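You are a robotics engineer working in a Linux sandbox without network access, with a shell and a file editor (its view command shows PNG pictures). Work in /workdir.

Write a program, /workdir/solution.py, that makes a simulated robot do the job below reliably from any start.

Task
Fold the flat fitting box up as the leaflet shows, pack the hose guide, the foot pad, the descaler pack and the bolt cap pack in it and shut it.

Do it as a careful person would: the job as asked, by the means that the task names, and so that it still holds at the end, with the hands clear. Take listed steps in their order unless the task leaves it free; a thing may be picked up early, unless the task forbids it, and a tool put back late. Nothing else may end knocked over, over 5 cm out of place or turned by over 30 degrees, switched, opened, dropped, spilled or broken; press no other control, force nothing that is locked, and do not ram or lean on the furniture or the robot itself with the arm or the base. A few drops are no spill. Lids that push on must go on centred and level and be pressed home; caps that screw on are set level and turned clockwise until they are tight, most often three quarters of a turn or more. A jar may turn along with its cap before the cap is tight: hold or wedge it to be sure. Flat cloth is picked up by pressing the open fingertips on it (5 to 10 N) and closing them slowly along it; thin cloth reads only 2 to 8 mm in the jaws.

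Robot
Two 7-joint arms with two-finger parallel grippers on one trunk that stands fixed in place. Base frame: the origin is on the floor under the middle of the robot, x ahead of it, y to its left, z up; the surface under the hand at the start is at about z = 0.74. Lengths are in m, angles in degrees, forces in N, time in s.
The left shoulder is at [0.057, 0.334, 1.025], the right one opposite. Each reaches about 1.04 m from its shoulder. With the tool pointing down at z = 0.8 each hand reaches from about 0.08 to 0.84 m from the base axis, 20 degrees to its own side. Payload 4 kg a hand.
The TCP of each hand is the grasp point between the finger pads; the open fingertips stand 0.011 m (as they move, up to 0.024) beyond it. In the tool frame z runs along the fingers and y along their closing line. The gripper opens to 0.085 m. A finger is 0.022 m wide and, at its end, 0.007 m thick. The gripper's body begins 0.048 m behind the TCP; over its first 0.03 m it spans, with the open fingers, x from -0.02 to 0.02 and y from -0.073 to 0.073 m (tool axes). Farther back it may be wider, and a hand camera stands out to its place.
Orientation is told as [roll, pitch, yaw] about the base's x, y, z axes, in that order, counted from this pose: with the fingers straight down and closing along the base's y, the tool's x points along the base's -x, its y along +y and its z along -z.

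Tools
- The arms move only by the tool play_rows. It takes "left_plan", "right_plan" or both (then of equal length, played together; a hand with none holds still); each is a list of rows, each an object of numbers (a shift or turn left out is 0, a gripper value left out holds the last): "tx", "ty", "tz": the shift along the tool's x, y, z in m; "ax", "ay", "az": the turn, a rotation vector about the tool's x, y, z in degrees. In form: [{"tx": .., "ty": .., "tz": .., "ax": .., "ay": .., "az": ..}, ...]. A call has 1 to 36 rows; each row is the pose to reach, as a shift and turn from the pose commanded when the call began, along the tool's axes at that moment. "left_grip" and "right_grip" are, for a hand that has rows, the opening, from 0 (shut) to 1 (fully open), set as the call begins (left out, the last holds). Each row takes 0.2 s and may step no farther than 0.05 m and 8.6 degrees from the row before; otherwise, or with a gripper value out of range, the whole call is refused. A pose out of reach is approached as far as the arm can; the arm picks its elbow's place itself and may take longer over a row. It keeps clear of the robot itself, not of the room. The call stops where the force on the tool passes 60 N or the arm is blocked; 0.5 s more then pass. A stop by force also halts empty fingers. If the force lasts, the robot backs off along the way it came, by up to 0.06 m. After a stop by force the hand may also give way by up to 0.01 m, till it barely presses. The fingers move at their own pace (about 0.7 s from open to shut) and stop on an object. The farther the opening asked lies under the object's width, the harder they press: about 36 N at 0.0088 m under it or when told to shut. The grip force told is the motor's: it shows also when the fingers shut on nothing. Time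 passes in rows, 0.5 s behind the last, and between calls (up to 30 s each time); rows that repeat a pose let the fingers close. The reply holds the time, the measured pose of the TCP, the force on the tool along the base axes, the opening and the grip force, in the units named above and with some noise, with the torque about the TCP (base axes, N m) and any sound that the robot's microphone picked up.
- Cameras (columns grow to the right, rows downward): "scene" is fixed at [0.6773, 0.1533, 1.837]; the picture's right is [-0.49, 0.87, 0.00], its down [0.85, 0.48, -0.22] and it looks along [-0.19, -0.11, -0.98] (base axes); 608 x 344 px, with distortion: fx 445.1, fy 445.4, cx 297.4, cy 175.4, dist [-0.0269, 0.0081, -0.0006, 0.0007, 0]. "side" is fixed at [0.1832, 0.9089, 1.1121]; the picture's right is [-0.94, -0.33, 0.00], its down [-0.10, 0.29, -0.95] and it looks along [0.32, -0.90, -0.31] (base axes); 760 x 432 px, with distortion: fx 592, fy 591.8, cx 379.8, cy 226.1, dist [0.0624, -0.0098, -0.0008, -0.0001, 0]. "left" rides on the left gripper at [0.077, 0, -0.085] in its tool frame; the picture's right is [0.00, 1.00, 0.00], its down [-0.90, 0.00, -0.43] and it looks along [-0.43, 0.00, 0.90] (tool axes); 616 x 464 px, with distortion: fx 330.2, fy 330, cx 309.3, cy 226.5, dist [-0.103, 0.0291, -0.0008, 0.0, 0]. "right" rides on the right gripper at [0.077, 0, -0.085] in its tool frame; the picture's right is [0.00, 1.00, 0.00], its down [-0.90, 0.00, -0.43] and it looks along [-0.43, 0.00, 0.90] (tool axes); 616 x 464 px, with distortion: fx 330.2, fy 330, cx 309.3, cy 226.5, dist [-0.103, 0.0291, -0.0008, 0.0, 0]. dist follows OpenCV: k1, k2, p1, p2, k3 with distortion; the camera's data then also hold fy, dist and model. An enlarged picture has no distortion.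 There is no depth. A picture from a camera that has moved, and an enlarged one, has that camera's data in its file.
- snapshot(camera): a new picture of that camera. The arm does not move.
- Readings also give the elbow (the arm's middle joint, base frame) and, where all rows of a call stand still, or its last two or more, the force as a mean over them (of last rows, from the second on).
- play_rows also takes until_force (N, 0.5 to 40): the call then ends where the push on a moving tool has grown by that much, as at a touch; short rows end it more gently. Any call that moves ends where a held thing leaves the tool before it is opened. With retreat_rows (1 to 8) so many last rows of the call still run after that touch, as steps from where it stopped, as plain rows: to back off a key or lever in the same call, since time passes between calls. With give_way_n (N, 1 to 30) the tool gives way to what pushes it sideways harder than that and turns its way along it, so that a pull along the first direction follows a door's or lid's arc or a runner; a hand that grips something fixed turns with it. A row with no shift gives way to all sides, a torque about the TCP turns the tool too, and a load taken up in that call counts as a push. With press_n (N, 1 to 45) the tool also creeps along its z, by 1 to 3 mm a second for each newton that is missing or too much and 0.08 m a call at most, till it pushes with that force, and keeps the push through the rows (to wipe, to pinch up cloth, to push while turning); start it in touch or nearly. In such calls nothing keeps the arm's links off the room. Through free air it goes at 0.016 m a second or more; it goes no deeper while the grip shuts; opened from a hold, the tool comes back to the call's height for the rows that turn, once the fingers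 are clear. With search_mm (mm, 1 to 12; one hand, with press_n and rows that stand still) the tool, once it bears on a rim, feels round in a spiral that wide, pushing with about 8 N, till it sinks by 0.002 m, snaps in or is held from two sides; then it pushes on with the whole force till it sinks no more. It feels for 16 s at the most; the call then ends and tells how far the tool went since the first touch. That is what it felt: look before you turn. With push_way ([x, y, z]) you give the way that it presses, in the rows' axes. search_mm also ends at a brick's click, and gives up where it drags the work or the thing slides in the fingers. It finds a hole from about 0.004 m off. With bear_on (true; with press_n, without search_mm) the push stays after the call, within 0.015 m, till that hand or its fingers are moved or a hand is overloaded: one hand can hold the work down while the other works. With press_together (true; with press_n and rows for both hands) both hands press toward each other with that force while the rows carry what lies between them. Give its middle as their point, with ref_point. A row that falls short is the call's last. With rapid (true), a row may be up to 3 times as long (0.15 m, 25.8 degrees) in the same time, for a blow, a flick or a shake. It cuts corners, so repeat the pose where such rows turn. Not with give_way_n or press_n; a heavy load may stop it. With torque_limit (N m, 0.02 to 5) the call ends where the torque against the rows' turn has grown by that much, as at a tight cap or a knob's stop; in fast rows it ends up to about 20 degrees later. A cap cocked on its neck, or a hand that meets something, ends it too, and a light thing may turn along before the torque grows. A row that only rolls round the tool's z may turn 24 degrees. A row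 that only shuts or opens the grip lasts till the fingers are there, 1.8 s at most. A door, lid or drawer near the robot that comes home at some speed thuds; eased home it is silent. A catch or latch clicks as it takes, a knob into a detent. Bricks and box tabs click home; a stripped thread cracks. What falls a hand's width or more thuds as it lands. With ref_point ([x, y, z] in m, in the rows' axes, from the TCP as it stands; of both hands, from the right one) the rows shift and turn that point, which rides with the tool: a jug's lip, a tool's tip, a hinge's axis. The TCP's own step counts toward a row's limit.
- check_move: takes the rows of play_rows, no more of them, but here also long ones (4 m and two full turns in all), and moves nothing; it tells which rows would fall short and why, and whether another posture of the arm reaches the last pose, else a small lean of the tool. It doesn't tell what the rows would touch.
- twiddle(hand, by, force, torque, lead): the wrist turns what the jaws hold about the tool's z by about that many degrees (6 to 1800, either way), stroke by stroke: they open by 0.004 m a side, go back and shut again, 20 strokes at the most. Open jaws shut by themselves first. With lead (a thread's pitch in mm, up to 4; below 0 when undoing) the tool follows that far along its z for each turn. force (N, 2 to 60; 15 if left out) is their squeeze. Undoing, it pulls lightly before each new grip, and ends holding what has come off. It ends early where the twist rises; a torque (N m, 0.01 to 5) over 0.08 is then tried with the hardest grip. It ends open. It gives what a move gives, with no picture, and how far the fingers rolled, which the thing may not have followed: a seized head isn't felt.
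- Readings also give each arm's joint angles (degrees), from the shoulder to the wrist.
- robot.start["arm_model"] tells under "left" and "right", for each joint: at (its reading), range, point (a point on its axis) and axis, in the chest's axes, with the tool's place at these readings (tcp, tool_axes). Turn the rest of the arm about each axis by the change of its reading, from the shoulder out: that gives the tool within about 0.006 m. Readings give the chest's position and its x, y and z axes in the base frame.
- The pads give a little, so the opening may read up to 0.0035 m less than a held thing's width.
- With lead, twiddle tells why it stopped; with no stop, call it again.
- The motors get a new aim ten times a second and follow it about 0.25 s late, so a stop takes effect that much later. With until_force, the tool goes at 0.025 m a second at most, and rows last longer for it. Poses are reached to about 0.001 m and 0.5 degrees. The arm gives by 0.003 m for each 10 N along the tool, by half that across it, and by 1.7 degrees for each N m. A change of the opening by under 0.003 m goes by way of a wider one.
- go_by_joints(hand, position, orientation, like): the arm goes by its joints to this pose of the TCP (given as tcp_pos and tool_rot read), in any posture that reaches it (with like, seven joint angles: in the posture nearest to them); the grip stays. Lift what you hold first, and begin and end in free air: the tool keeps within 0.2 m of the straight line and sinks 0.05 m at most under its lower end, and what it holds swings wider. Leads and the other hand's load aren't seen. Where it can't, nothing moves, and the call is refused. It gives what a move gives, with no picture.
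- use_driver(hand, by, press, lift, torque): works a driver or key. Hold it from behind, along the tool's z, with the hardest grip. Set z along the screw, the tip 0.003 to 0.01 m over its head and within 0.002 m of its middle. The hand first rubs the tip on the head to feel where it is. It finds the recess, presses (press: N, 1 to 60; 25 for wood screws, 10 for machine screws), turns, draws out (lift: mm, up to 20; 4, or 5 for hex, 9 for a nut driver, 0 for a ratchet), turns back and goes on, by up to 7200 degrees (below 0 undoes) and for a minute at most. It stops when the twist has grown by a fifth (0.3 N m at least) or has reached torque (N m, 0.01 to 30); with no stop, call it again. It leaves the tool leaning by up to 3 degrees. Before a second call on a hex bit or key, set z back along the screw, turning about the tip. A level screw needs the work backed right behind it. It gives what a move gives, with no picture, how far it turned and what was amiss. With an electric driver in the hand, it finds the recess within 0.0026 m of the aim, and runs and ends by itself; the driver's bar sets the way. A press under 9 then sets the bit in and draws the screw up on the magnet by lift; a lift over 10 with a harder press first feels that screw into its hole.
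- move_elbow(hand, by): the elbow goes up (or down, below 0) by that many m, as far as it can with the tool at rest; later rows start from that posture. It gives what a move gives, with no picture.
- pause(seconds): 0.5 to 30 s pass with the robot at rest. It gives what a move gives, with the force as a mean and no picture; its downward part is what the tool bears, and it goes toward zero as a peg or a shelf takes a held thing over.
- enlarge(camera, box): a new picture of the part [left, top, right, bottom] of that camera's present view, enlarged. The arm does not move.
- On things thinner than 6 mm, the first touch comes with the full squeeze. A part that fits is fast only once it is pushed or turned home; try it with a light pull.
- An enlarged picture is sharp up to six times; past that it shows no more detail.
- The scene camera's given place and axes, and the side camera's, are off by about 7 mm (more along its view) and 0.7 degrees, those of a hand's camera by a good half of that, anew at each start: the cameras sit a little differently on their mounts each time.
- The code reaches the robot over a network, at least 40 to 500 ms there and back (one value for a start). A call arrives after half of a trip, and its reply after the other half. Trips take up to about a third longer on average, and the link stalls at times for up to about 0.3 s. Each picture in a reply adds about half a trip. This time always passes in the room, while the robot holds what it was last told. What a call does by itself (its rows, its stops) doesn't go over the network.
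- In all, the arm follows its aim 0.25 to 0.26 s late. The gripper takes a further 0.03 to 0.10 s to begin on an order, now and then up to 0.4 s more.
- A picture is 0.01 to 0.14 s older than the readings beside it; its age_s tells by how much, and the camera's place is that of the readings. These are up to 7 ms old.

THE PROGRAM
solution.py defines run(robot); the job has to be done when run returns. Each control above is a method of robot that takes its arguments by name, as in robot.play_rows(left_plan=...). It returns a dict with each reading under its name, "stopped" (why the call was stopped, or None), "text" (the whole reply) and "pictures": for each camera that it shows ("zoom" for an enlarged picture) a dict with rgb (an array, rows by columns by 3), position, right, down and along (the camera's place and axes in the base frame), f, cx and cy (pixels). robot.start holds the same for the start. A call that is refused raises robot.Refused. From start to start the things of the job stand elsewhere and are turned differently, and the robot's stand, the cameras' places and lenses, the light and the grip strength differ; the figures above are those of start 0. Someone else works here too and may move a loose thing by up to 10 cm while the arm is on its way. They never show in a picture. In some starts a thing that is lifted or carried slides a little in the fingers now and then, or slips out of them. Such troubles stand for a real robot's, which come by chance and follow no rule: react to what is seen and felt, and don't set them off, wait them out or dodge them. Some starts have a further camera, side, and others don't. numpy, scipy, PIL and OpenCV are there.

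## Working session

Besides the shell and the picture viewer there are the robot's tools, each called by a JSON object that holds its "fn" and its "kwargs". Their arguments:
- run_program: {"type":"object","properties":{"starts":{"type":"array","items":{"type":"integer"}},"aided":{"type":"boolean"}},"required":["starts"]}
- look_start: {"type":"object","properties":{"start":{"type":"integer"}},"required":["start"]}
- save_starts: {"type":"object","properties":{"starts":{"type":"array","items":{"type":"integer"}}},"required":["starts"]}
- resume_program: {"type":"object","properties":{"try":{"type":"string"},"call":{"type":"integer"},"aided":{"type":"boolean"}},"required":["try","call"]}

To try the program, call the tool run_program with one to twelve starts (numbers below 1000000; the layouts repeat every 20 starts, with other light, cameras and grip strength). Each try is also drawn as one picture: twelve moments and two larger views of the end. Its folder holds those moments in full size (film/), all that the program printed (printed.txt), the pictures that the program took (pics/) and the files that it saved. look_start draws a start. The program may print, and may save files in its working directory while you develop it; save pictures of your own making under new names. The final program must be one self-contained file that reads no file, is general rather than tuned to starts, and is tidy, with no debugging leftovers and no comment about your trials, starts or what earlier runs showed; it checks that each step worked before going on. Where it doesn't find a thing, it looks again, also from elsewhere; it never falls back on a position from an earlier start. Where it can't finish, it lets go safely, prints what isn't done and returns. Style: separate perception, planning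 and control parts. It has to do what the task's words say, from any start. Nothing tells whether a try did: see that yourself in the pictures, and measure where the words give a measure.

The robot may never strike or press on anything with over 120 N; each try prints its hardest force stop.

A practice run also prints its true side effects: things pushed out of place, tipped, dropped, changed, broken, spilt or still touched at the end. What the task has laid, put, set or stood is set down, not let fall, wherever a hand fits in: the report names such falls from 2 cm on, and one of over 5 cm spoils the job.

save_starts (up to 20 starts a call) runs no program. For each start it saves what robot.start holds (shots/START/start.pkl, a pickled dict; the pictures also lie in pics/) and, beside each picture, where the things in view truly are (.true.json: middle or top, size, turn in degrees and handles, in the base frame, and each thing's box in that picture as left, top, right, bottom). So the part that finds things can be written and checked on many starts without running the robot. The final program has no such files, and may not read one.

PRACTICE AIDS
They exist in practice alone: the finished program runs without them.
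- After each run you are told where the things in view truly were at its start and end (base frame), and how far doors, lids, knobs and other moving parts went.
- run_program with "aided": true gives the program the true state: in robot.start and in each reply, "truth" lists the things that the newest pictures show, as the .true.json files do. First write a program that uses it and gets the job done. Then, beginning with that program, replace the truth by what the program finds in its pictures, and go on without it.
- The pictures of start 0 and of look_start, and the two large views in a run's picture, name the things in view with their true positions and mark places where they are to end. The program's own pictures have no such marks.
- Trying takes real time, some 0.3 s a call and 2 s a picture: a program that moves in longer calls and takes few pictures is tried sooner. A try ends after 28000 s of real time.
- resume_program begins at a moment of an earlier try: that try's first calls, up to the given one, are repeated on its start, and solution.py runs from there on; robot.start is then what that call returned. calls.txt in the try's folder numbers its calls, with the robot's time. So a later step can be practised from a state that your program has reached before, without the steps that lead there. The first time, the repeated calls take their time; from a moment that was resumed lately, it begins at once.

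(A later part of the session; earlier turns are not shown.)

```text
truly, at the end (base frame, m): flat fitting box middle [0.507, 0.104, 0.75], turned 175.0 degrees; hose guide middle [0.541, 0.133, 0.76], turned -3.0 degrees; flat fitting box inside top [0.507, 0.103, 0.752], turned 175.0 degrees; foot pad middle [0.535, 0.07, 0.76], turned -50.0 degrees; descaler pack middle [0.467, 0.075, 0.76], turned 85.0 degrees; bolt cap pack middle [0.472, 0.143, 0.76], turned 84.0 degrees; flat fitting box wall top middle [0.514, 0.183, 0.803], turned to 91.3 degrees (shut 90.0, open 0.0); flat fitting box front wall middle [0.514, 0.186, 0.777], turned to 89.5 degrees (shut 90.0, open 0.0); flat fitting box back wall middle [0.5, 0.022, 0.777], turned to 87.6 degrees (shut 90.0, open 0.0); flat fitting box lid flap middle [0.513, 0.174, 0.781], turned to 87.3 degrees (shut 90.0, open 0.0); flat fitting box inner wall middle [0.513, 0.179, 0.777], turned to 87.9 degrees (shut 90.0, open 0.0); flat fitting box right front ear middle [0.454, 0.187, 0.777], turned to 89.6 degrees (shut 90.0, open 0.0); flat fitting box left front ear middle [0.573, 0.177, 0.777], turned to 89.6 degrees (shut 90.0, open 0.0); flat fitting box left back ear middle [0.56, 0.021, 0.777], turned to 89.5 degrees (shut 90.0, open 0.0); flat fitting box right back ear middle [0.441, 0.031, 0.777], turned to 89.5 degrees (shut 90.0, open 0.0); flat fitting box lid middle [0.506, 0.097, 0.803], turned to 92.4 degrees (shut 90.0, open 0.0)
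truly, parts that move: flat fitting box inner wall turns from 90 (shut) to 0 (open) degrees: -0 at the start, -0 to 129.3 on the way, 87.9 at the end; flat fitting box wall top turns from 90 (shut) to 0 (open) degrees: -0 at the start, -0 to 92.9 on the way, 91.3 at the end; flat fitting box front wall turns from 90 (shut) to 0 (open) degrees: -0 at the start, -0 to 90.6 on the way, 89.5 at the end; flat fitting box lid flap turns from 90 (shut) to 0 (open) degrees: 0 at the start, 0 to 104.3 on the way, 87.3 at the end; flat fitting box lid turns from 90 (shut) to 0 (open) degrees: 0 at the start, -0.8 to 92.4 on the way, 92.4 at the end; flat fitting box right front ear turns from 90 (shut) to 0 (open) degrees: -0 at the start, -76.9 to 150.5 on the way, 89.6 at the end; flat fitting box left lid wing turns from 90 (shut) to 0 (open) degrees: 0 at the start, 0 to 157.8 on the way, 89 at the end; flat fitting box left front ear turns from 90 (shut) to 0 (open) degrees: -0 at the start, -78.3 to 149 on the way, 89.6 at the end
Trouble in "pack the hose guide": the fingers missed the hose guide
The box is folded, packed and shut.

start 186: the program ran to its end; ended at 736 s after 464 calls; force stops 0; side effects: none; picture: runs/073_start186/film.png
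truly, at the start (base frame, m): flat fitting box middle [0.45, 0.16, 0.75], turned -177.0 degrees; hose guide middle [0.291, 0.37, 0.757], turned 173.0 degrees; flat fitting box inside top [0.45, 0.159, 0.752], turned -177.0 degrees; foot pad middle [0.314, 0.452, 0.757], turned 122.0 degrees; descaler pack middle [0.479, -0.313, 0.757], turned -32.0 degrees; bolt cap pack middle [0.384, -0.223, 0.757], turned 147.0 degrees; flat fitting box lid middle [0.461, -0.051, 0.75], turned to 0.0 degrees (shut 90.0, open 0.0); flat fitting box inner wall middle [0.441, 0.328, 0.75], turned to -0.0 degrees (shut 90.0, open 0.0); flat fitting box lid flap middle [0.466, -0.149, 0.75], turned to 0.0 degrees (shut 90.0, open 0.0); flat fitting box wall top middle [0.442, 0.298, 0.75], turned to -0.0 degrees (shut 90.0, open 0.0); flat fitting box right lid wing middle [0.356, -0.06, 0.75], turned to 0.0 degrees (shut 90.0, open 0.0); flat fitting box back wall middle [0.455, 0.052, 0.75], turned to -0.0 degrees (shut 90.0, open 0.0); flat fitting box left lid wing middle [0.566, -0.048, 0.75], turned to 0.0 degrees (shut 90.0, open 0.0); flat fitting box front wall middle [0.444, 0.268, 0.75], turned to -0.0 degrees (shut 90.0, open 0.0); flat fitting box left front ear middle [0.559, 0.274, 0.75], turned to -0.0 degrees (shut 90.0, open 0.0); flat fitting box right back ear middle [0.34, 0.047, 0.75], turned to 0.0 degrees (shut 90.0, open 0.0)
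truly, at the end (base frame, m): flat fitting box middle [0.443, 0.163, 0.75], turned -177.0 degrees; hose guide middle [0.475, 0.194, 0.76], turned -177.0 degrees; flat fitting box inside top [0.443, 0.162, 0.752], turned -177.0 degrees; foot pad middle [0.476, 0.139, 0.76], turned 106.0 degrees; descaler pack middle [0.408, 0.13, 0.76], turned -88.0 degrees; bolt cap pack middle [0.405, 0.195, 0.76], turned 93.0 degrees; flat fitting box wall top middle [0.44, 0.242, 0.803], turned to 93.6 degrees (shut 90.0, open 0.0); flat fitting box front wall middle [0.44, 0.245, 0.777], turned to 89.5 degrees (shut 90.0, open 0.0); flat fitting box back wall middle [0.447, 0.081, 0.777], turned to 87.6 degrees (shut 90.0, open 0.0); flat fitting box inner wall middle [0.44, 0.238, 0.777], turned to 85.6 degrees (shut 90.0, open 0.0); flat fitting box lid flap middle [0.44, 0.233, 0.78], turned to 86.8 degrees (shut 90.0, open 0.0); flat fitting box left front ear middle [0.5, 0.244, 0.777], turned to 89.6 degrees (shut 90.0, open 0.0); flat fitting box right front ear middle [0.38, 0.239, 0.777], turned to 89.6 degrees (shut 90.0, open 0.0); flat fitting box right back ear middle [0.387, 0.082, 0.777], turned to 89.5 degrees (shut 90.0, open 0.0); flat fitting box left back ear middle [0.506, 0.087, 0.777], turned to 89.5 degrees (shut 90.0, open 0.0); flat fitting box lid middle [0.444, 0.156, 0.803], turned to 93.0 degrees (shut 90.0, open 0.0)
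truly, parts that move: flat fitting box lid turns from 90 (shut) to 0 (open) degrees: 0 at the start, -0.8 to 93 on the way, 93 at the end; flat fitting box inner wall turns from 90 (shut) to 0 (open) degrees: -0 at the start, -0 to 126.3 on the way, 85.6 at the end; flat fitting box lid flap turns from 90 (shut) to 0 (open) degrees: 0 at the start, 0 to 104.2 on the way, 86.8 at the end; flat fitting box wall top turns from 90 (shut) to 0 (open) degrees: -0 at the start, -0 to 94.6 on the way, 93.6 at the end; flat fitting box right lid wing turns from 90 (shut) to 0 (open) degrees: 0 at the start, 0 to 154.2 on the way, 88 at the end; flat fitting box back wall turns from 90 (shut) to 0 (open) degrees: -0 at the start, -0.2 to 90.5 on the way, 87.6 at the end; flat fitting box left lid wing turns from 90 (shut) to 0 (open) degrees: 0 at the start, 0 to 155.7 on the way, 88.4 at the end; flat fitting box front wall turns from 90 (shut) to 0 (open) degrees: -0 at the start, -0 to 90.5 on the way, 89.5 at the end
Trouble in "pack the hose guide": a move was stopped: stopped in row 8 (left hand): the held thing left the tool; the commanded pose is now the measured one
Trouble in "pack the hose guide": the fingers missed the hose guide
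The box is folded, packed and shut.

start 187: the program ran to its end; ended at 808 s after 451 calls; force stops 0; side effects: none; picture: runs/073_start187/film.png
truly, at the start (base frame, m): flat fitting box middle [0.478, 0.092, 0.75], turned -178.0 degrees; hose guide middle [0.326, 0.36, 0.757], turned -133.0 degrees; flat fitting box inside top [0.478, 0.09, 0.752], turned -178.0 degrees; foot pad middle [0.512, 0.411, 0.757], turned -5.0 degrees; descaler pack middle [0.61, -0.343, 0.757], turned 116.0 degrees; bolt cap pack middle [0.341, -0.249, 0.757], turned 68.0 degrees; flat fitting box lid flap middle [0.49, -0.218, 0.75], turned to 0.0 degrees (shut 90.0, open 0.0); flat fitting box lid middle [0.486, -0.119, 0.75], turned to 0.0 degrees (shut 90.0, open 0.0); flat fitting box left lid wing middle [0.591, -0.118, 0.75], turned to 0.0 degrees (shut 90.0, open 0.0); flat fitting box right lid wing middle [0.382, -0.127, 0.75], turned to 0.0 degrees (shut 90.0, open 0.0); flat fitting box back wall middle [0.482, -0.016, 0.75], turned to -0.0 degrees (shut 90.0, open 0.0); flat fitting box left back ear middle [0.598, -0.011, 0.75], turned to 0.0 degrees (shut 90.0, open 0.0); flat fitting box inner wall middle [0.472, 0.259, 0.75], turned to -0.0 degrees (shut 90.0, open 0.0); flat fitting box right back ear middle [0.367, -0.02, 0.75], turned to 0.0 degrees (shut 90.0, open 0.0); fitting box kit board middle [0.571, 0.027, 0.744], turned -88.0 degrees; flat fitting box wall top middle [0.473, 0.23, 0.75], turned to -0.0 degrees (shut 90.0, open 0.0)
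truly, at the end (base frame, m): flat fitting box middle [0.475, 0.093, 0.75], turned -177.0 degrees; hose guide middle [0.501, 0.124, 0.76], turned -177.0 degrees; flat fitting box inside top [0.475, 0.091, 0.752], turned -177.0 degrees; foot pad middle [0.508, 0.062, 0.76], turned -20.0 degrees; descaler pack middle [0.439, 0.058, 0.76], turned 93.0 degrees; bolt cap pack middle [0.432, 0.124, 0.76], turned 94.0 degrees; flat fitting box wall top middle [0.471, 0.171, 0.804], turned to 90.5 degrees (shut 90.0, open 0.0); flat fitting box back wall middle [0.48, 0.01, 0.777], turned to 87.6 degrees (shut 90.0, open 0.0); flat fitting box front wall middle [0.47, 0.175, 0.777], turned to 89.5 degrees (shut 90.0, open 0.0); flat fitting box lid flap middle [0.471, 0.163, 0.782], turned to 87.5 degrees (shut 90.0, open 0.0); flat fitting box inner wall middle [0.471, 0.168, 0.777], turned to 88.8 degrees (shut 90.0, open 0.0); flat fitting box left front ear middle [0.53, 0.175, 0.777], turned to 89.6 degrees (shut 90.0, open 0.0); flat fitting box left back ear middle [0.539, 0.018, 0.777], turned to 89.5 degrees (shut 90.0, open 0.0); flat fitting box right back ear middle [0.42, 0.011, 0.777], turned to 89.5 degrees (shut 90.0, open 0.0); flat fitting box right front ear middle [0.411, 0.168, 0.777], turned to 89.6 degrees (shut 90.0, open 0.0); flat fitting box lid middle [0.475, 0.086, 0.804], turned to 92.2 degrees (shut 90.0, open 0.0)
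truly, parts that move: flat fitting box lid flap turns from 90 (shut) to 0 (open) degrees: 0 at the start, 0 to 106.1 on the way, 87.5 at the end; flat fitting box lid turns from 90 (shut) to 0 (open) degrees: 0 at the start, -0.7 to 92.2 on the way, 92.2 at the end; flat fitting box left lid wing turns from 90 (shut) to 0 (open) degrees: 0 at the start, 0 to 156.7 on the way, 89.5 at the end; flat fitting box right lid wing turns from 90 (shut) to 0 (open) degrees: 0 at the start, 0 to 153.8 on the way, 88.4 at the end; flat fitting box back wall turns from 90 (shut) to 0 (open) degrees: -0 at the start, -0.2 to 90.6 on the way, 87.6 at the end; flat fitting box left back ear turns from 90 (shut) to 0 (open) degrees: 0 at the start, -78.5 to 160.2 on the way, 89.5 at the end; flat fitting box inner wall turns from 90 (shut) to 0 (open) degrees: -0 at the start, -0 to 132.1 on the way, 88.8 at the end; flat fitting box right back ear turns from 90 (shut) to 0 (open) degrees: 0 at the start, -73.9 to 162.8 on the way, 89.5 at the end
The box is folded, packed and shut.

start 188: the program ran to its end; ended at 688 s after 438 calls; force stops 0; side effects: none; picture: runs/073_start188/film.png
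truly, at the start (base frame, m): flat fitting box middle [0.489, -0.052, 0.75], turned -177.0 degrees; hose guide middle [0.595, 0.26, 0.757], turned 126.0 degrees; flat fitting box inside top [0.489, -0.054, 0.752], turned -177.0 degrees; foot pad middle [0.329, 0.188, 0.757], turned -58.0 degrees; descaler pack middle [0.662, -0.463, 0.757], turned -21.0 degrees; bolt cap pack middle [0.459, -0.496, 0.757], turned -37.0 degrees; flat fitting box lid flap middle [0.505, -0.362, 0.75], turned to 0.0 degrees (shut 90.0, open 0.0); flat fitting box left lid wing middle [0.605, -0.261, 0.75], turned to 0.0 degrees (shut 90.0, open 0.0); flat fitting box lid middle [0.5, -0.263, 0.75], turned to 0.0 degrees (shut 90.0, open 0.0); flat fitting box right lid wing middle [0.395, -0.272, 0.75], turned to 0.0 degrees (shut 90.0, open 0.0); flat fitting box inner wall middle [0.48, 0.115, 0.75], turned to -0.0 degrees (shut 90.0, open 0.0); flat fitting box wall top middle [0.482, 0.086, 0.75], turned to -0.0 degrees (shut 90.0, open 0.0); flat fitting box front wall middle [0.483, 0.056, 0.75], turned to -0.0 degrees (shut 90.0, open 0.0); flat fitting box left back ear middle [0.61, -0.154, 0.75], turned to 0.0 degrees (shut 90.0, open 0.0); flat fitting box right front ear middle [0.368, 0.049, 0.75], turned to -0.0 degrees (shut 90.0, open 0.0); flat fitting box back wall middle [0.494, -0.16, 0.75], turned to -0.0 degrees (shut 90.0, open 0.0)
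truly, at the end (base frame, m): flat fitting box middle [0.493, -0.053, 0.75], turned -175.0 degrees; hose guide middle [0.521, -0.02, 0.76], turned -178.0 degrees; flat fitting box inside top [0.493, -0.054, 0.752], turned -175.0 degrees; foot pad middle [0.527, -0.083, 0.76], turned -73.0 degrees; descaler pack middle [0.461, -0.089, 0.76], turned -85.0 degrees; bolt cap pack middle [0.452, -0.022, 0.76], turned -86.0 degrees; flat fitting box wall top middle [0.487, 0.026, 0.803], turned to 93.4 degrees (shut 90.0, open 0.0); flat fitting box back wall middle [0.5, -0.135, 0.777], turned to 87.6 degrees (shut 90.0, open 0.0); flat fitting box front wall middle [0.487, 0.029, 0.777], turned to 89.5 degrees (shut 90.0, open 0.0); flat fitting box lid flap middle [0.488, 0.017, 0.782], turned to 87.5 degrees (shut 90.0, open 0.0); flat fitting box inner wall middle [0.487, 0.022, 0.777], turned to 85.8 degrees (shut 90.0, open 0.0); flat fitting box left front ear middle [0.546, 0.031, 0.777], turned to 89.6 degrees (shut 90.0, open 0.0); flat fitting box left back ear middle [0.559, -0.126, 0.777], turned to 89.5 degrees (shut 90.0, open 0.0); flat fitting box right back ear middle [0.44, -0.136, 0.777], turned to 89.5 degrees (shut 90.0, open 0.0); flat fitting box right front ear middle [0.427, 0.021, 0.777], turned to 89.6 degrees (shut 90.0, open 0.0); flat fitting box lid middle [0.494, -0.06, 0.804], turned to 92.2 degrees (shut 90.0, open 0.0)
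truly, parts that move: flat fitting box lid flap turns from 90 (shut) to 0 (open) degrees: 0 at the start, 0 to 104.4 on the way, 87.5 at the end; flat fitting box left lid wing turns from 90 (shut) to 0 (open) degrees: 0 at the start, 0 to 154.9 on the way, 88.2 at the end; flat fitting box lid turns from 90 (shut) to 0 (open) degrees: 0 at the start, -0.7 to 92.2 on the way, 92.2 at the end; flat fitting box right lid wing turns from 90 (shut) to 0 (open) degrees: 0 at the start, 0 to 154.6 on the way, 88 at the end; flat fitting box inner wall turns from 90 (shut) to 0 (open) degrees: -0 at the start, -0 to 129.5 on the way, 85.8 at the end; flat fitting box wall top turns from 90 (shut) to 0 (open) degrees: -0 at the start, -0 to 94.7 on the way, 93.4 at the end; flat fitting box front wall turns from 90 (shut) to 0 (open) degrees: -0 at the start, -0.1 to 90.6 on the way, 89.5 at the end; flat fitting box left back ear turns from 90 (shut) to 0 (open) degrees: 0 at the start, -78.5 to 162.6 on the way, 89.5 at the end
Trouble in "pack the descaler pack": the fingers missed the descaler pack
The box is folded, packed and shut.

start 189: the program ran to its end; ended at 687 s after 420 calls; force stops 0; side effects: none; picture: runs/073_start189/film.png
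truly, at the start (base frame, m): flat fitting box middle [0.448, 0.147, 0.75], turned 177.0 degrees; hose guide middle [0.493, 0.427, 0.757], turned -111.0 degrees; flat fitting box inside top [0.448, 0.145, 0.752], turned 177.0 degrees; foot pad middle [0.576, 0.436, 0.757], turned 95.0 degrees; descaler pack middle [0.514, -0.287, 0.757], turned -149.0 degrees; bolt cap pack middle [0.318, -0.324, 0.757], turned -47.0 degrees; flat fitting box front wall middle [0.453, 0.255, 0.75], turned to -0.0 degrees (shut 90.0, open 0.0); flat fitting box wall top middle [0.455, 0.285, 0.75], turned to -0.0 degrees (shut 90.0, open 0.0); flat fitting box inner wall middle [0.456, 0.314, 0.75], turned to -0.0 degrees (shut 90.0, open 0.0); flat fitting box right lid wing middle [0.333, -0.063, 0.75], turned to 0.0 degrees (shut 90.0, open 0.0); flat fitting box left front ear middle [0.568, 0.248, 0.75], turned to -0.0 degrees (shut 90.0, open 0.0); flat fitting box lid middle [0.438, -0.064, 0.75], turned to 0.0 degrees (shut 90.0, open 0.0); flat fitting box right back ear middle [0.327, 0.045, 0.75], turned to 0.0 degrees (shut 90.0, open 0.0); flat fitting box back wall middle [0.443, 0.038, 0.75], turned to -0.0 degrees (shut 90.0, open 0.0); flat fitting box right front ear middle [0.338, 0.26, 0.75], turned to -0.0 degrees (shut 90.0, open 0.0); flat fitting box left side middle [0.563, 0.141, 0.75], turned to -0.0 degrees (shut 90.0, open 0.0)
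truly, at the end (base frame, m): flat fitting box middle [0.451, 0.152, 0.75], turned 179.0 degrees; hose guide middle [0.481, 0.183, 0.76], turned 179.0 degrees; flat fitting box inside top [0.451, 0.15, 0.752], turned 179.0 degrees; foot pad middle [0.484, 0.119, 0.76], turned 80.0 degrees; descaler pack middle [0.413, 0.123, 0.76], turned -91.0 degrees; bolt cap pack middle [0.413, 0.183, 0.76], turned -91.0 degrees; flat fitting box wall top middle [0.452, 0.23, 0.803], turned to 91.2 degrees (shut 90.0, open 0.0); flat fitting box front wall middle [0.452, 0.233, 0.777], turned to 89.5 degrees (shut 90.0, open 0.0); flat fitting box back wall middle [0.45, 0.069, 0.777], turned to 87.6 degrees (shut 90.0, open 0.0); flat fitting box lid flap middle [0.452, 0.222, 0.781], turned to 87.3 degrees (shut 90.0, open 0.0); flat fitting box inner wall middle [0.452, 0.226, 0.777], turned to 88.1 degrees (shut 90.0, open 0.0); flat fitting box left front ear middle [0.512, 0.229, 0.777], turned to 89.6 degrees (shut 90.0, open 0.0); flat fitting box right front ear middle [0.392, 0.231, 0.777], turned to 89.6 degrees (shut 90.0, open 0.0); flat fitting box left back ear middle [0.51, 0.072, 0.777], turned to 89.5 degrees (shut 90.0, open 0.0); flat fitting box right back ear middle [0.39, 0.074, 0.777], turned to 89.5 degrees (shut 90.0, open 0.0); flat fitting box lid middle [0.451, 0.144, 0.803], turned to 92.4 degrees (shut 90.0, open 0.0)
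truly, parts that move: flat fitting box front wall turns from 90 (shut) to 0 (open) degrees: -0 at the start, -0 to 90.6 on the way, 89.5 at the end; flat fitting box wall top turns from 90 (shut) to 0 (open) degrees: -0 at the start, -0 to 92.5 on the way, 91.2 at the end; flat fitting box inner wall turns from 90 (shut) to 0 (open) degrees: -0 at the start, -0 to 129.9 on the way, 88.1 at the end; flat fitting box right lid wing turns from 90 (shut) to 0 (open) degrees: 0 at the start, 0 to 152.3 on the way, 88.1 at the end; flat fitting box left front ear turns from 90 (shut) to 0 (open) degrees: -0 at the start, -78.4 to 153.2 on the way, 89.6 at the end; flat fitting box lid turns from 90 (shut) to 0 (open) degrees: 0 at the start, -0.6 to 92.4 on the way, 92.4 at the end; flat fitting box right back ear turns from 90 (shut) to 0 (open) degrees: 0 at the start, -74.6 to 161.8 on the way, 89.5 at the end; flat fitting box back wall turns from 90 (shut) to 0 (open) degrees: -0 at the start, -0.2 to 90.6 on the way, 87.6 at the end
The box is folded, packed and shut.
```

```bash
cd /workdir; md5sum solution.py dev/solution_073.py; ls runs | tail -12; for d in runs/071* runs/072* runs/066*; do echo "## $d"; sed -n '/^=== step 7 /,$p' $d/log.txt | grep -E "LOOK.*(roll_front|raise_lid)|hold:.*\| l \[(4|5)[0-9.]* 7|heard" | cut -c1-150 | head -8; done 2>/dev/null | head -120
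```

```text
fcde39b43ba4e97389c83d9190d84e83  solution.py
fcde39b43ba4e97389c83d9190d84e83  dev/solution_073.py
072_start178
072_start179
073_start180
073_start181
073_start182
073_start183
073_start184
073_start185
073_start186
073_start187
073_start188
073_start189
## runs/071_start165
     >> heard: click, click
  LOOK 22 roll_front:1482 [511.2 106.2 749.3] -5.5 ag 1.00 front=89 | err [1.2 1.2 0.3] -0.5 tilt 0 front=90 ridge=85 inner=94
286 453s hold:1329 | l [50.9 73.2 123.7] F[0.1 0.3 -0.1] w0 | r [-0.2 -338.3 125.2] F[0.1 -0.2 0.2] w0
290 456s hold:1333 | l [48.9 71.4 66.7] F[0.5 -0.1 -0.5] w0
  LOOK 33 raise_lid:1546 [509.9 110.3 749.3] -6.1 ag 0.92 back=22 lid=10 flap=58 | err [0.9 0.3 0.3] -0.1 tilt 0 ridge=84 inner=95 flap=60
388 625s hold:1329 | l [53.4 72.3 123.7] F[0. 0. 0.2] w0 | r [-36.8 -381.1 187.6] F[-0.1 -0.3 0.2] w45
392 628s hold:1333 | l [51.4 72.4 65.9] F[-0.2 0. -0.5] w0
393 631s hold:1335 | l [51.5 71.3 56.9] F[-7.1 1.7 30.5] w0
## runs/071_start166
     >> heard: click, click
  LOOK 22 roll_front:1482 [451.3 159.9 749.5] 4.2 ag 0.98 front=88 | err [-0.7 0.9 0.5] 0.2 tilt 0 front=90
284 456s hold:1329 | l [49.5 73. 123.5] F[0. 0.9 0.2] w0 | r [2.8 -340.6 125.6] F[-0.1 0.2 0.3] w0
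288 459s hold:1333 | l [50.9 72.2 68. ] F[0.2 -0.2 -0.4] w0
289 461s hold:1335 | l [51.6 71.3 56.3] F[-4.7 2.8 29.3] w0
290 463s hold:1336 | l [51.5 71.3 56.3] F[2.8 -0.6 29.7] w0
  LOOK 33 raise_lid:1546 [452.2 163.6 749.5] 3.8 ag 0.92 back=27 lid=4 flap=59 | err [1.2 1.6 0.5] -0.2 tilt 0 flap=60
402 647s hold:1329 | l [48.1 72.8 125.1] F[-0.1 -0. 0.2] w0 | r [-32.3 -379.6 190.5] F[-0.1 -0.5 0.3] w45
## runs/071_start168
     >> heard: click, click
  LOOK 22 roll_front:1482 [487.3 -53.9 749.4] 4.7 ag 1.00 front=89 | err [0.3 0.1 0.4] -0.3 tilt 0 front=90
296 540s hold:1329 | l [49.9 72. 126.5] F[-0.1 0.3 0.1] w0 | r [-0.1 -340.7 124.9] F[-0.2 -0.2 0.1] w0
300 544s hold:1333 | l [49.5 73.4 65.7] F[-0.1 -0.1 -0.4] w0
301 546s hold:1335 | l [49.6 72. 56.1] F[-5.8 5.3 30.2] w0
302 548s hold:1336 | l [49.7 72. 56.3] F[1. -1.2 31. ] w0
  LOOK 33 raise_lid:1546 [488.9 -52.4 749.4] 4.5 ag 0.94 back=25 lid=2 flap=60 | err [-0.1 0.6 0.4] -0.5 tilt 0 flap=60 fbe=92
397 728s hold:1329 | l [49. 72.2 124.6] F[-0.2 0.1 -0.1] w0 | r [-34.9 -379.6 190. ] F[-0.1 -0.3 0.1] w45
## runs/071_start170
     >> heard: click, click
  LOOK 22 roll_front:1482 [455.3 211.8 749.5] -2.2 ag 0.99 front=89 | err [1.3 -0.2 0.5] -0.2 tilt 0 front=90 ridge=84 inner=96
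285 412s hold:1329 | l [48.3 74.5 123. ] F[-0.2 0.4 -0. ] w0 | r [-1.3 -338.9 124.2] F[-0. -0.3 -0.2] w0
289 414s hold:1333 | l [50.7 72.2 66.8] F[0.3 0. -0.6] w0
290 416s hold:1335 | l [51.2 71. 56.2] F[-4.8 2.2 29.5] w0
291 418s hold:1336 | l [51.2 71.1 56.2] F[-0.5 -0.4 29.7] w0
  LOOK 33 raise_lid:1546 [457. 214.8 749.5] -1.9 ag 0.92 back=29 lid=-1 flap=50 | err [2. -0.2 0.5] 0.1 tilt 0 flap=49
442 634s hold:1329 | l [51.3 74. 123.9] F[0.1 -0. -0.2] w0 | r [-34.3 -380.2 190.5] F[-0.3 0.1 0. ] w45
## runs/071_start172
     >> heard: click, click
  LOOK 22 roll_front:1482 [571.4 71.5 749.5] -2.8 ag 0.99 front=88 | err [-0.6 -0.5 0.5] 0.2 tilt 0 front=90
285 489s hold:1329 | l [50.3 72.8 124.2] F[0. 0.3 0.4] w0 | r [0.8 -339.4 125. ] F[-0.1 0.1 -0.1] w0
289 492s hold:1333 | l [50. 73. 66.5] F[0.3 -0.1 -0.2] w0
290 495s hold:1335 | l [50.6 71.7 56.1] F[-8.5 2.3 30.7] w0
291 497s hold:1336 | l [50.7 71.7 56.1] F[2.1 -0.4 28.5] w0
  LOOK 33 raise_lid:1546 [573.1 73.2 749.5] -3.1 ag 0.93 back=26 lid=5 flap=57 | err [0.1 -0.8 0.5] -0.1 tilt 0 flap=58
387 671s hold:1329 | l [51.8 72.5 124.3] F[-0.1 -0.1 0.1] w0 | r [-35.5 -381.7 190.1] F[0.1 -0.4 0. ] w45
## runs/071_start173
     >> heard: click, click
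  LOOK 22 roll_front:1482 [441.6 47.5 749.3] 1.5 ag 0.98 front=88 | err [-0.4 -0.5 0.3] -0.5 tilt 0 front=90
285 409s hold:1329 | l [49.9 72.1 124.2] F[0.1 0.4 0.1] w0 | r [-0.1 -339.8 123.9] F[-0.1 0.1 -0.2] w0
289 412s hold:1333 | l [50.2 72.3 64.5] F[0.4 -0. -0.4] w0
290 414s hold:1335 | l [50.4 71.5 56.6] F[-2.2 2.9 30.1] w0
291 416s hold:1336 | l [50.4 71.5 56.5] F[-0.8 -0.7 30.1] w0
  LOOK 33 raise_lid:1546 [441.3 49.7 749.3] 2.1 ag 0.92 back=27 lid=1 flap=58 | err [-0.7 -0.3 0.3] 0.1 tilt 0 flap=59
387 562s hold:1329 | l [49.3 72. 124. ] F[0.1 0.1 -0.1] w0 | r [-31.8 -379.5 190.5] F[0.2 -0.5 0.2] w46
## runs/072_start174
     >> heard: click, click
  LOOK 22 roll_front:1482 [495.2 76.5 749.5] 2.0 ag 0.98 front=86 | err [0.2 -0.5 0.5] 0.0 tilt 0 front=90
286 442s hold:1329 | l [51.5 72.1 126.4] F[0.1 -0.1 0.2] w0 | r [0.4 -339.4 123.9] F[0.2 -0.2 0.1] w0
290 445s hold:1333 | l [48.8 73. 65.6] F[-0. 0.1 -0.2] w0
291 448s hold:1335 | l [49.2 72.2 56.3] F[-5.8 2.3 29.2] w0
292 449s hold:1336 | l [49.1 72.2 56.3] F[0.5 -0.4 29.3] w0
  LOOK 33 raise_lid:1546 [495.4 79.9 749.5] 2.0 ag 0.93 back=25 lid=4 flap=58 | err [1.4 0.9 0.5] -1.0 tilt 0 flap=58
388 604s hold:1329 | l [51.3 72.9 125. ] F[0. -0.1 0.4] w0 | r [-35.9 -379.3 189.7] F[0.1 -0.6 0.1] w45
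## runs/072_start175
     >> heard: click, click
  LOOK 22 roll_front:1482 [425.2 170.7 749.5] 3.6 ag 1.00 front=92 | err [0.2 2.7 0.5] -0.4 tilt 0 front=90
285 431s hold:1329 | l [49.3 72.9 123.8] F[-0.1 0.5 0.2] w0 | r [0.8 -339.1 123.9] F[-0.1 -0.2 0.2] w0
289 433s hold:1333 | l [47.4 72.9 66.2] F[0.1 -0.1 -0.2] w0
290 435s hold:1335 | l [48. 72.3 56.4] F[-3.2 0.5 29.3] w0
291 437s hold:1336 | l [48. 72.3 56.4] F[0.9 -0.8 30.7] w0
  LOOK 33 raise_lid:1546 [426. 171.1 749.5] 4.2 ag 0.94 back=30 lid=-3 flap=63 | err [2. 0.1 0.5] 0.2 tilt 0 flap=58
428 645s hold:1329 | l [47.9 70.7 127.5] F[0.1 -0. 0.2] w0 | r [-35.1 -379.9 188.8] F[-0.2 -0.6 0.4] w45
## runs/072_start176
     >> heard: click, click
  LOOK 22 roll_front:1482 [432.1 68.7 749.4] 2.0 ag 0.92 front=89 | err [-0.9 0.7 0.4] -0.0 tilt 0 front=90 inner=86
285 478s hold:1329 | l [48.6 72.6 125.6] F[0.2 0.4 0.1] w0 | r [0.9 -341.2 126.5] F[0.4 -0.2 0.1] w0
289 481s hold:1333 | l [50.7 73.2 64.2] F[-0. 0.1 -0.7] w0
290 484s hold:1335 | l [50.9 72.6 56.3] F[-4.9 3.1 30.8] w0
291 486s hold:1336 | l [50.9 73.1 56.3] F[1.3 0.1 29.6] w0
  LOOK 33 raise_lid:1546 [434.2 72.4 749.4] 1.9 ag 0.94 back=25 lid=3 flap=61 | err [2.2 0.4 0.4] -0.1 tilt 0 flap=60
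423 717s hold:1329 | l [49.9 73.5 125.3] F[0.2 -0. -0.1] w0 | r [-33.7 -378.6 194.1] F[-0.1 -0.8 0.3] w46
## runs/072_start177
     >> heard: click, click
  LOOK 22 roll_front:1482 [488.5 23.4 749.4] -0.3 ag 0.99 front=89 | err [0.5 0.4 0.4] -0.3 tilt 0 front=90
286 455s hold:1329 | l [50.5 72.9 125.8] F[-0.1 0.1 0.2] w0 | r [-2.1 -336.9 124.2] F[0. -0.4 0.1] w0
290 458s hold:1333 | l [49.4 73.4 65.6] F[-0.3 -0.2 -0.5] w0
291 460s hold:1335 | l [49.3 72.7 56.5] F[-6.1 5.5 31.8] w0
292 462s hold:1336 | l [49.3 73.3 56.2] F[0.9 -0.3 30.7] w0
  LOOK 33 raise_lid:1546 [490.5 27.6 749.4] -0.2 ag 0.94 back=28 lid=-1 flap=60 | err [1.5 0.6 0.4] -0.2 tilt 0 flap=59
388 625s hold:1329 | l [50.1 71.3 125.6] F[-0. 0.2 -0.1] w0 | r [-36.5 -380. 194. ] F[-0.1 -0.7 -0. ] w45
## runs/072_start178
     >> heard: click, click
  LOOK 22 roll_front:1482 [440.2 63.1 749.4] 4.1 ag 0.98 front=88 | err [-0.8 -0.9 0.4] 0.1 tilt 0 front=90 inner=86
286 454s hold:1329 | l [47.7 72.4 120.7] F[0.1 0.4 0.2] w0 | r [-1.6 -339.9 121.6] F[-0.1 -0. 0.3] w0
290 457s hold:1333 | l [51.7 74.6 67.7] F[0.1 -0. -0.2] w0
291 459s hold:1335 | l [51. 73.9 56.2] F[-3.7 2.3 29.3] w0
292 461s hold:1336 | l [51. 73.9 56.2] F[0. 0.4 30.4] w0
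  LOOK 33 raise_lid:1546 [440.9 67.5 749.4] 4.0 ag 0.92 back=24 lid=3 flap=57 | err [-1.1 -0.5 0.4] 0.0 tilt 0 flap=58
386 622s hold:1329 | l [51.5 74.8 125.5] F[-0.2 -0. -0. ] w0 | r [-32.9 -380.4 188.1] F[0.1 -0.3 0.1] w45
## runs/072_start179
     >> heard: click, click
  LOOK 22 roll_front:1482 [463.4 124.7 750.2] 1.3 ag 0.97 front=89 | err [-0.6 -0.3 1.2] 0.3 tilt 0 front=90
287 402s hold:1329 | l [50.9 76.4 124.1] F[0.1 0.7 0.3] w0 | r [0.6 -339.9 125.1] F[-0.4 -0.2 -0.1] w0
291 404s hold:1333 | l [48.8 71.7 65.7] F[0.4 -0.2 -0.1] w0
292 406s hold:1335 | l [49.3 70.7 55.6] F[-4.3 1.5 31.2] w0
293 408s hold:1336 | l [49.3 70.7 55.6] F[-1.1 0.7 30. ] w0
  LOOK 33 raise_lid:1546 [463.1 127.4 750.2] 0.6 ag 0.95 back=26 lid=3 flap=56 | err [0.1 0.4 1.2] -0.4 tilt 0 flap=57
389 552s hold:1329 | l [51.7 73.6 126.5] F[0.1 0.1 -0. ] w0 | r [-31.5 -379.5 192.2] F[-0.2 -0.4 0.1] w46
## runs/066_start161
     >> heard: click, click
  LOOK 22 roll_front:1478 [551.9 101.7 749.2] 1.6 ag 1.00 front=88 | err [-0.1 -0.3 0.2] -0.4 tilt 0 front=90
283 459s hold:1325 | l [49.1 74.2 125.2] F[0. 0.3 0.2] w0 | r [-0.6 -339.8 125.5] F[0. -0. -0.] w0
287 463s hold:1329 | l [50.4 71.2 65.5] F[0.2 0. -0.4] w0
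288 465s hold:1331 | l [50.6 70.7 56.6] F[-7.6 2.9 30.4] w0
289 467s hold:1332 | l [50.6 70.7 56.6] F[-2.2 -0.7 29.5] w0
  LOOK 33 raise_lid:1542 [553.9 105.4 749.2] 1.3 ag 0.95 back=27 lid=2 flap=58 | err [0.9 0.4 0.2] -0.7 tilt 0 flap=57
384 628s hold:1325 | l [46.7 70.5 121.6] F[0.1 -0.2 0.1] w0 | r [-36. -381.5 188.8] F[-0.2 -0.7 0. ] w45
## runs/066_start163
     >> heard: click, click
  LOOK 22 roll_front:1478 [524.1 106.6 749.5] 0.9 ag 0.94 front=90 | err [0.1 -0.4 0.5] -0.1 tilt 0 front=90
```

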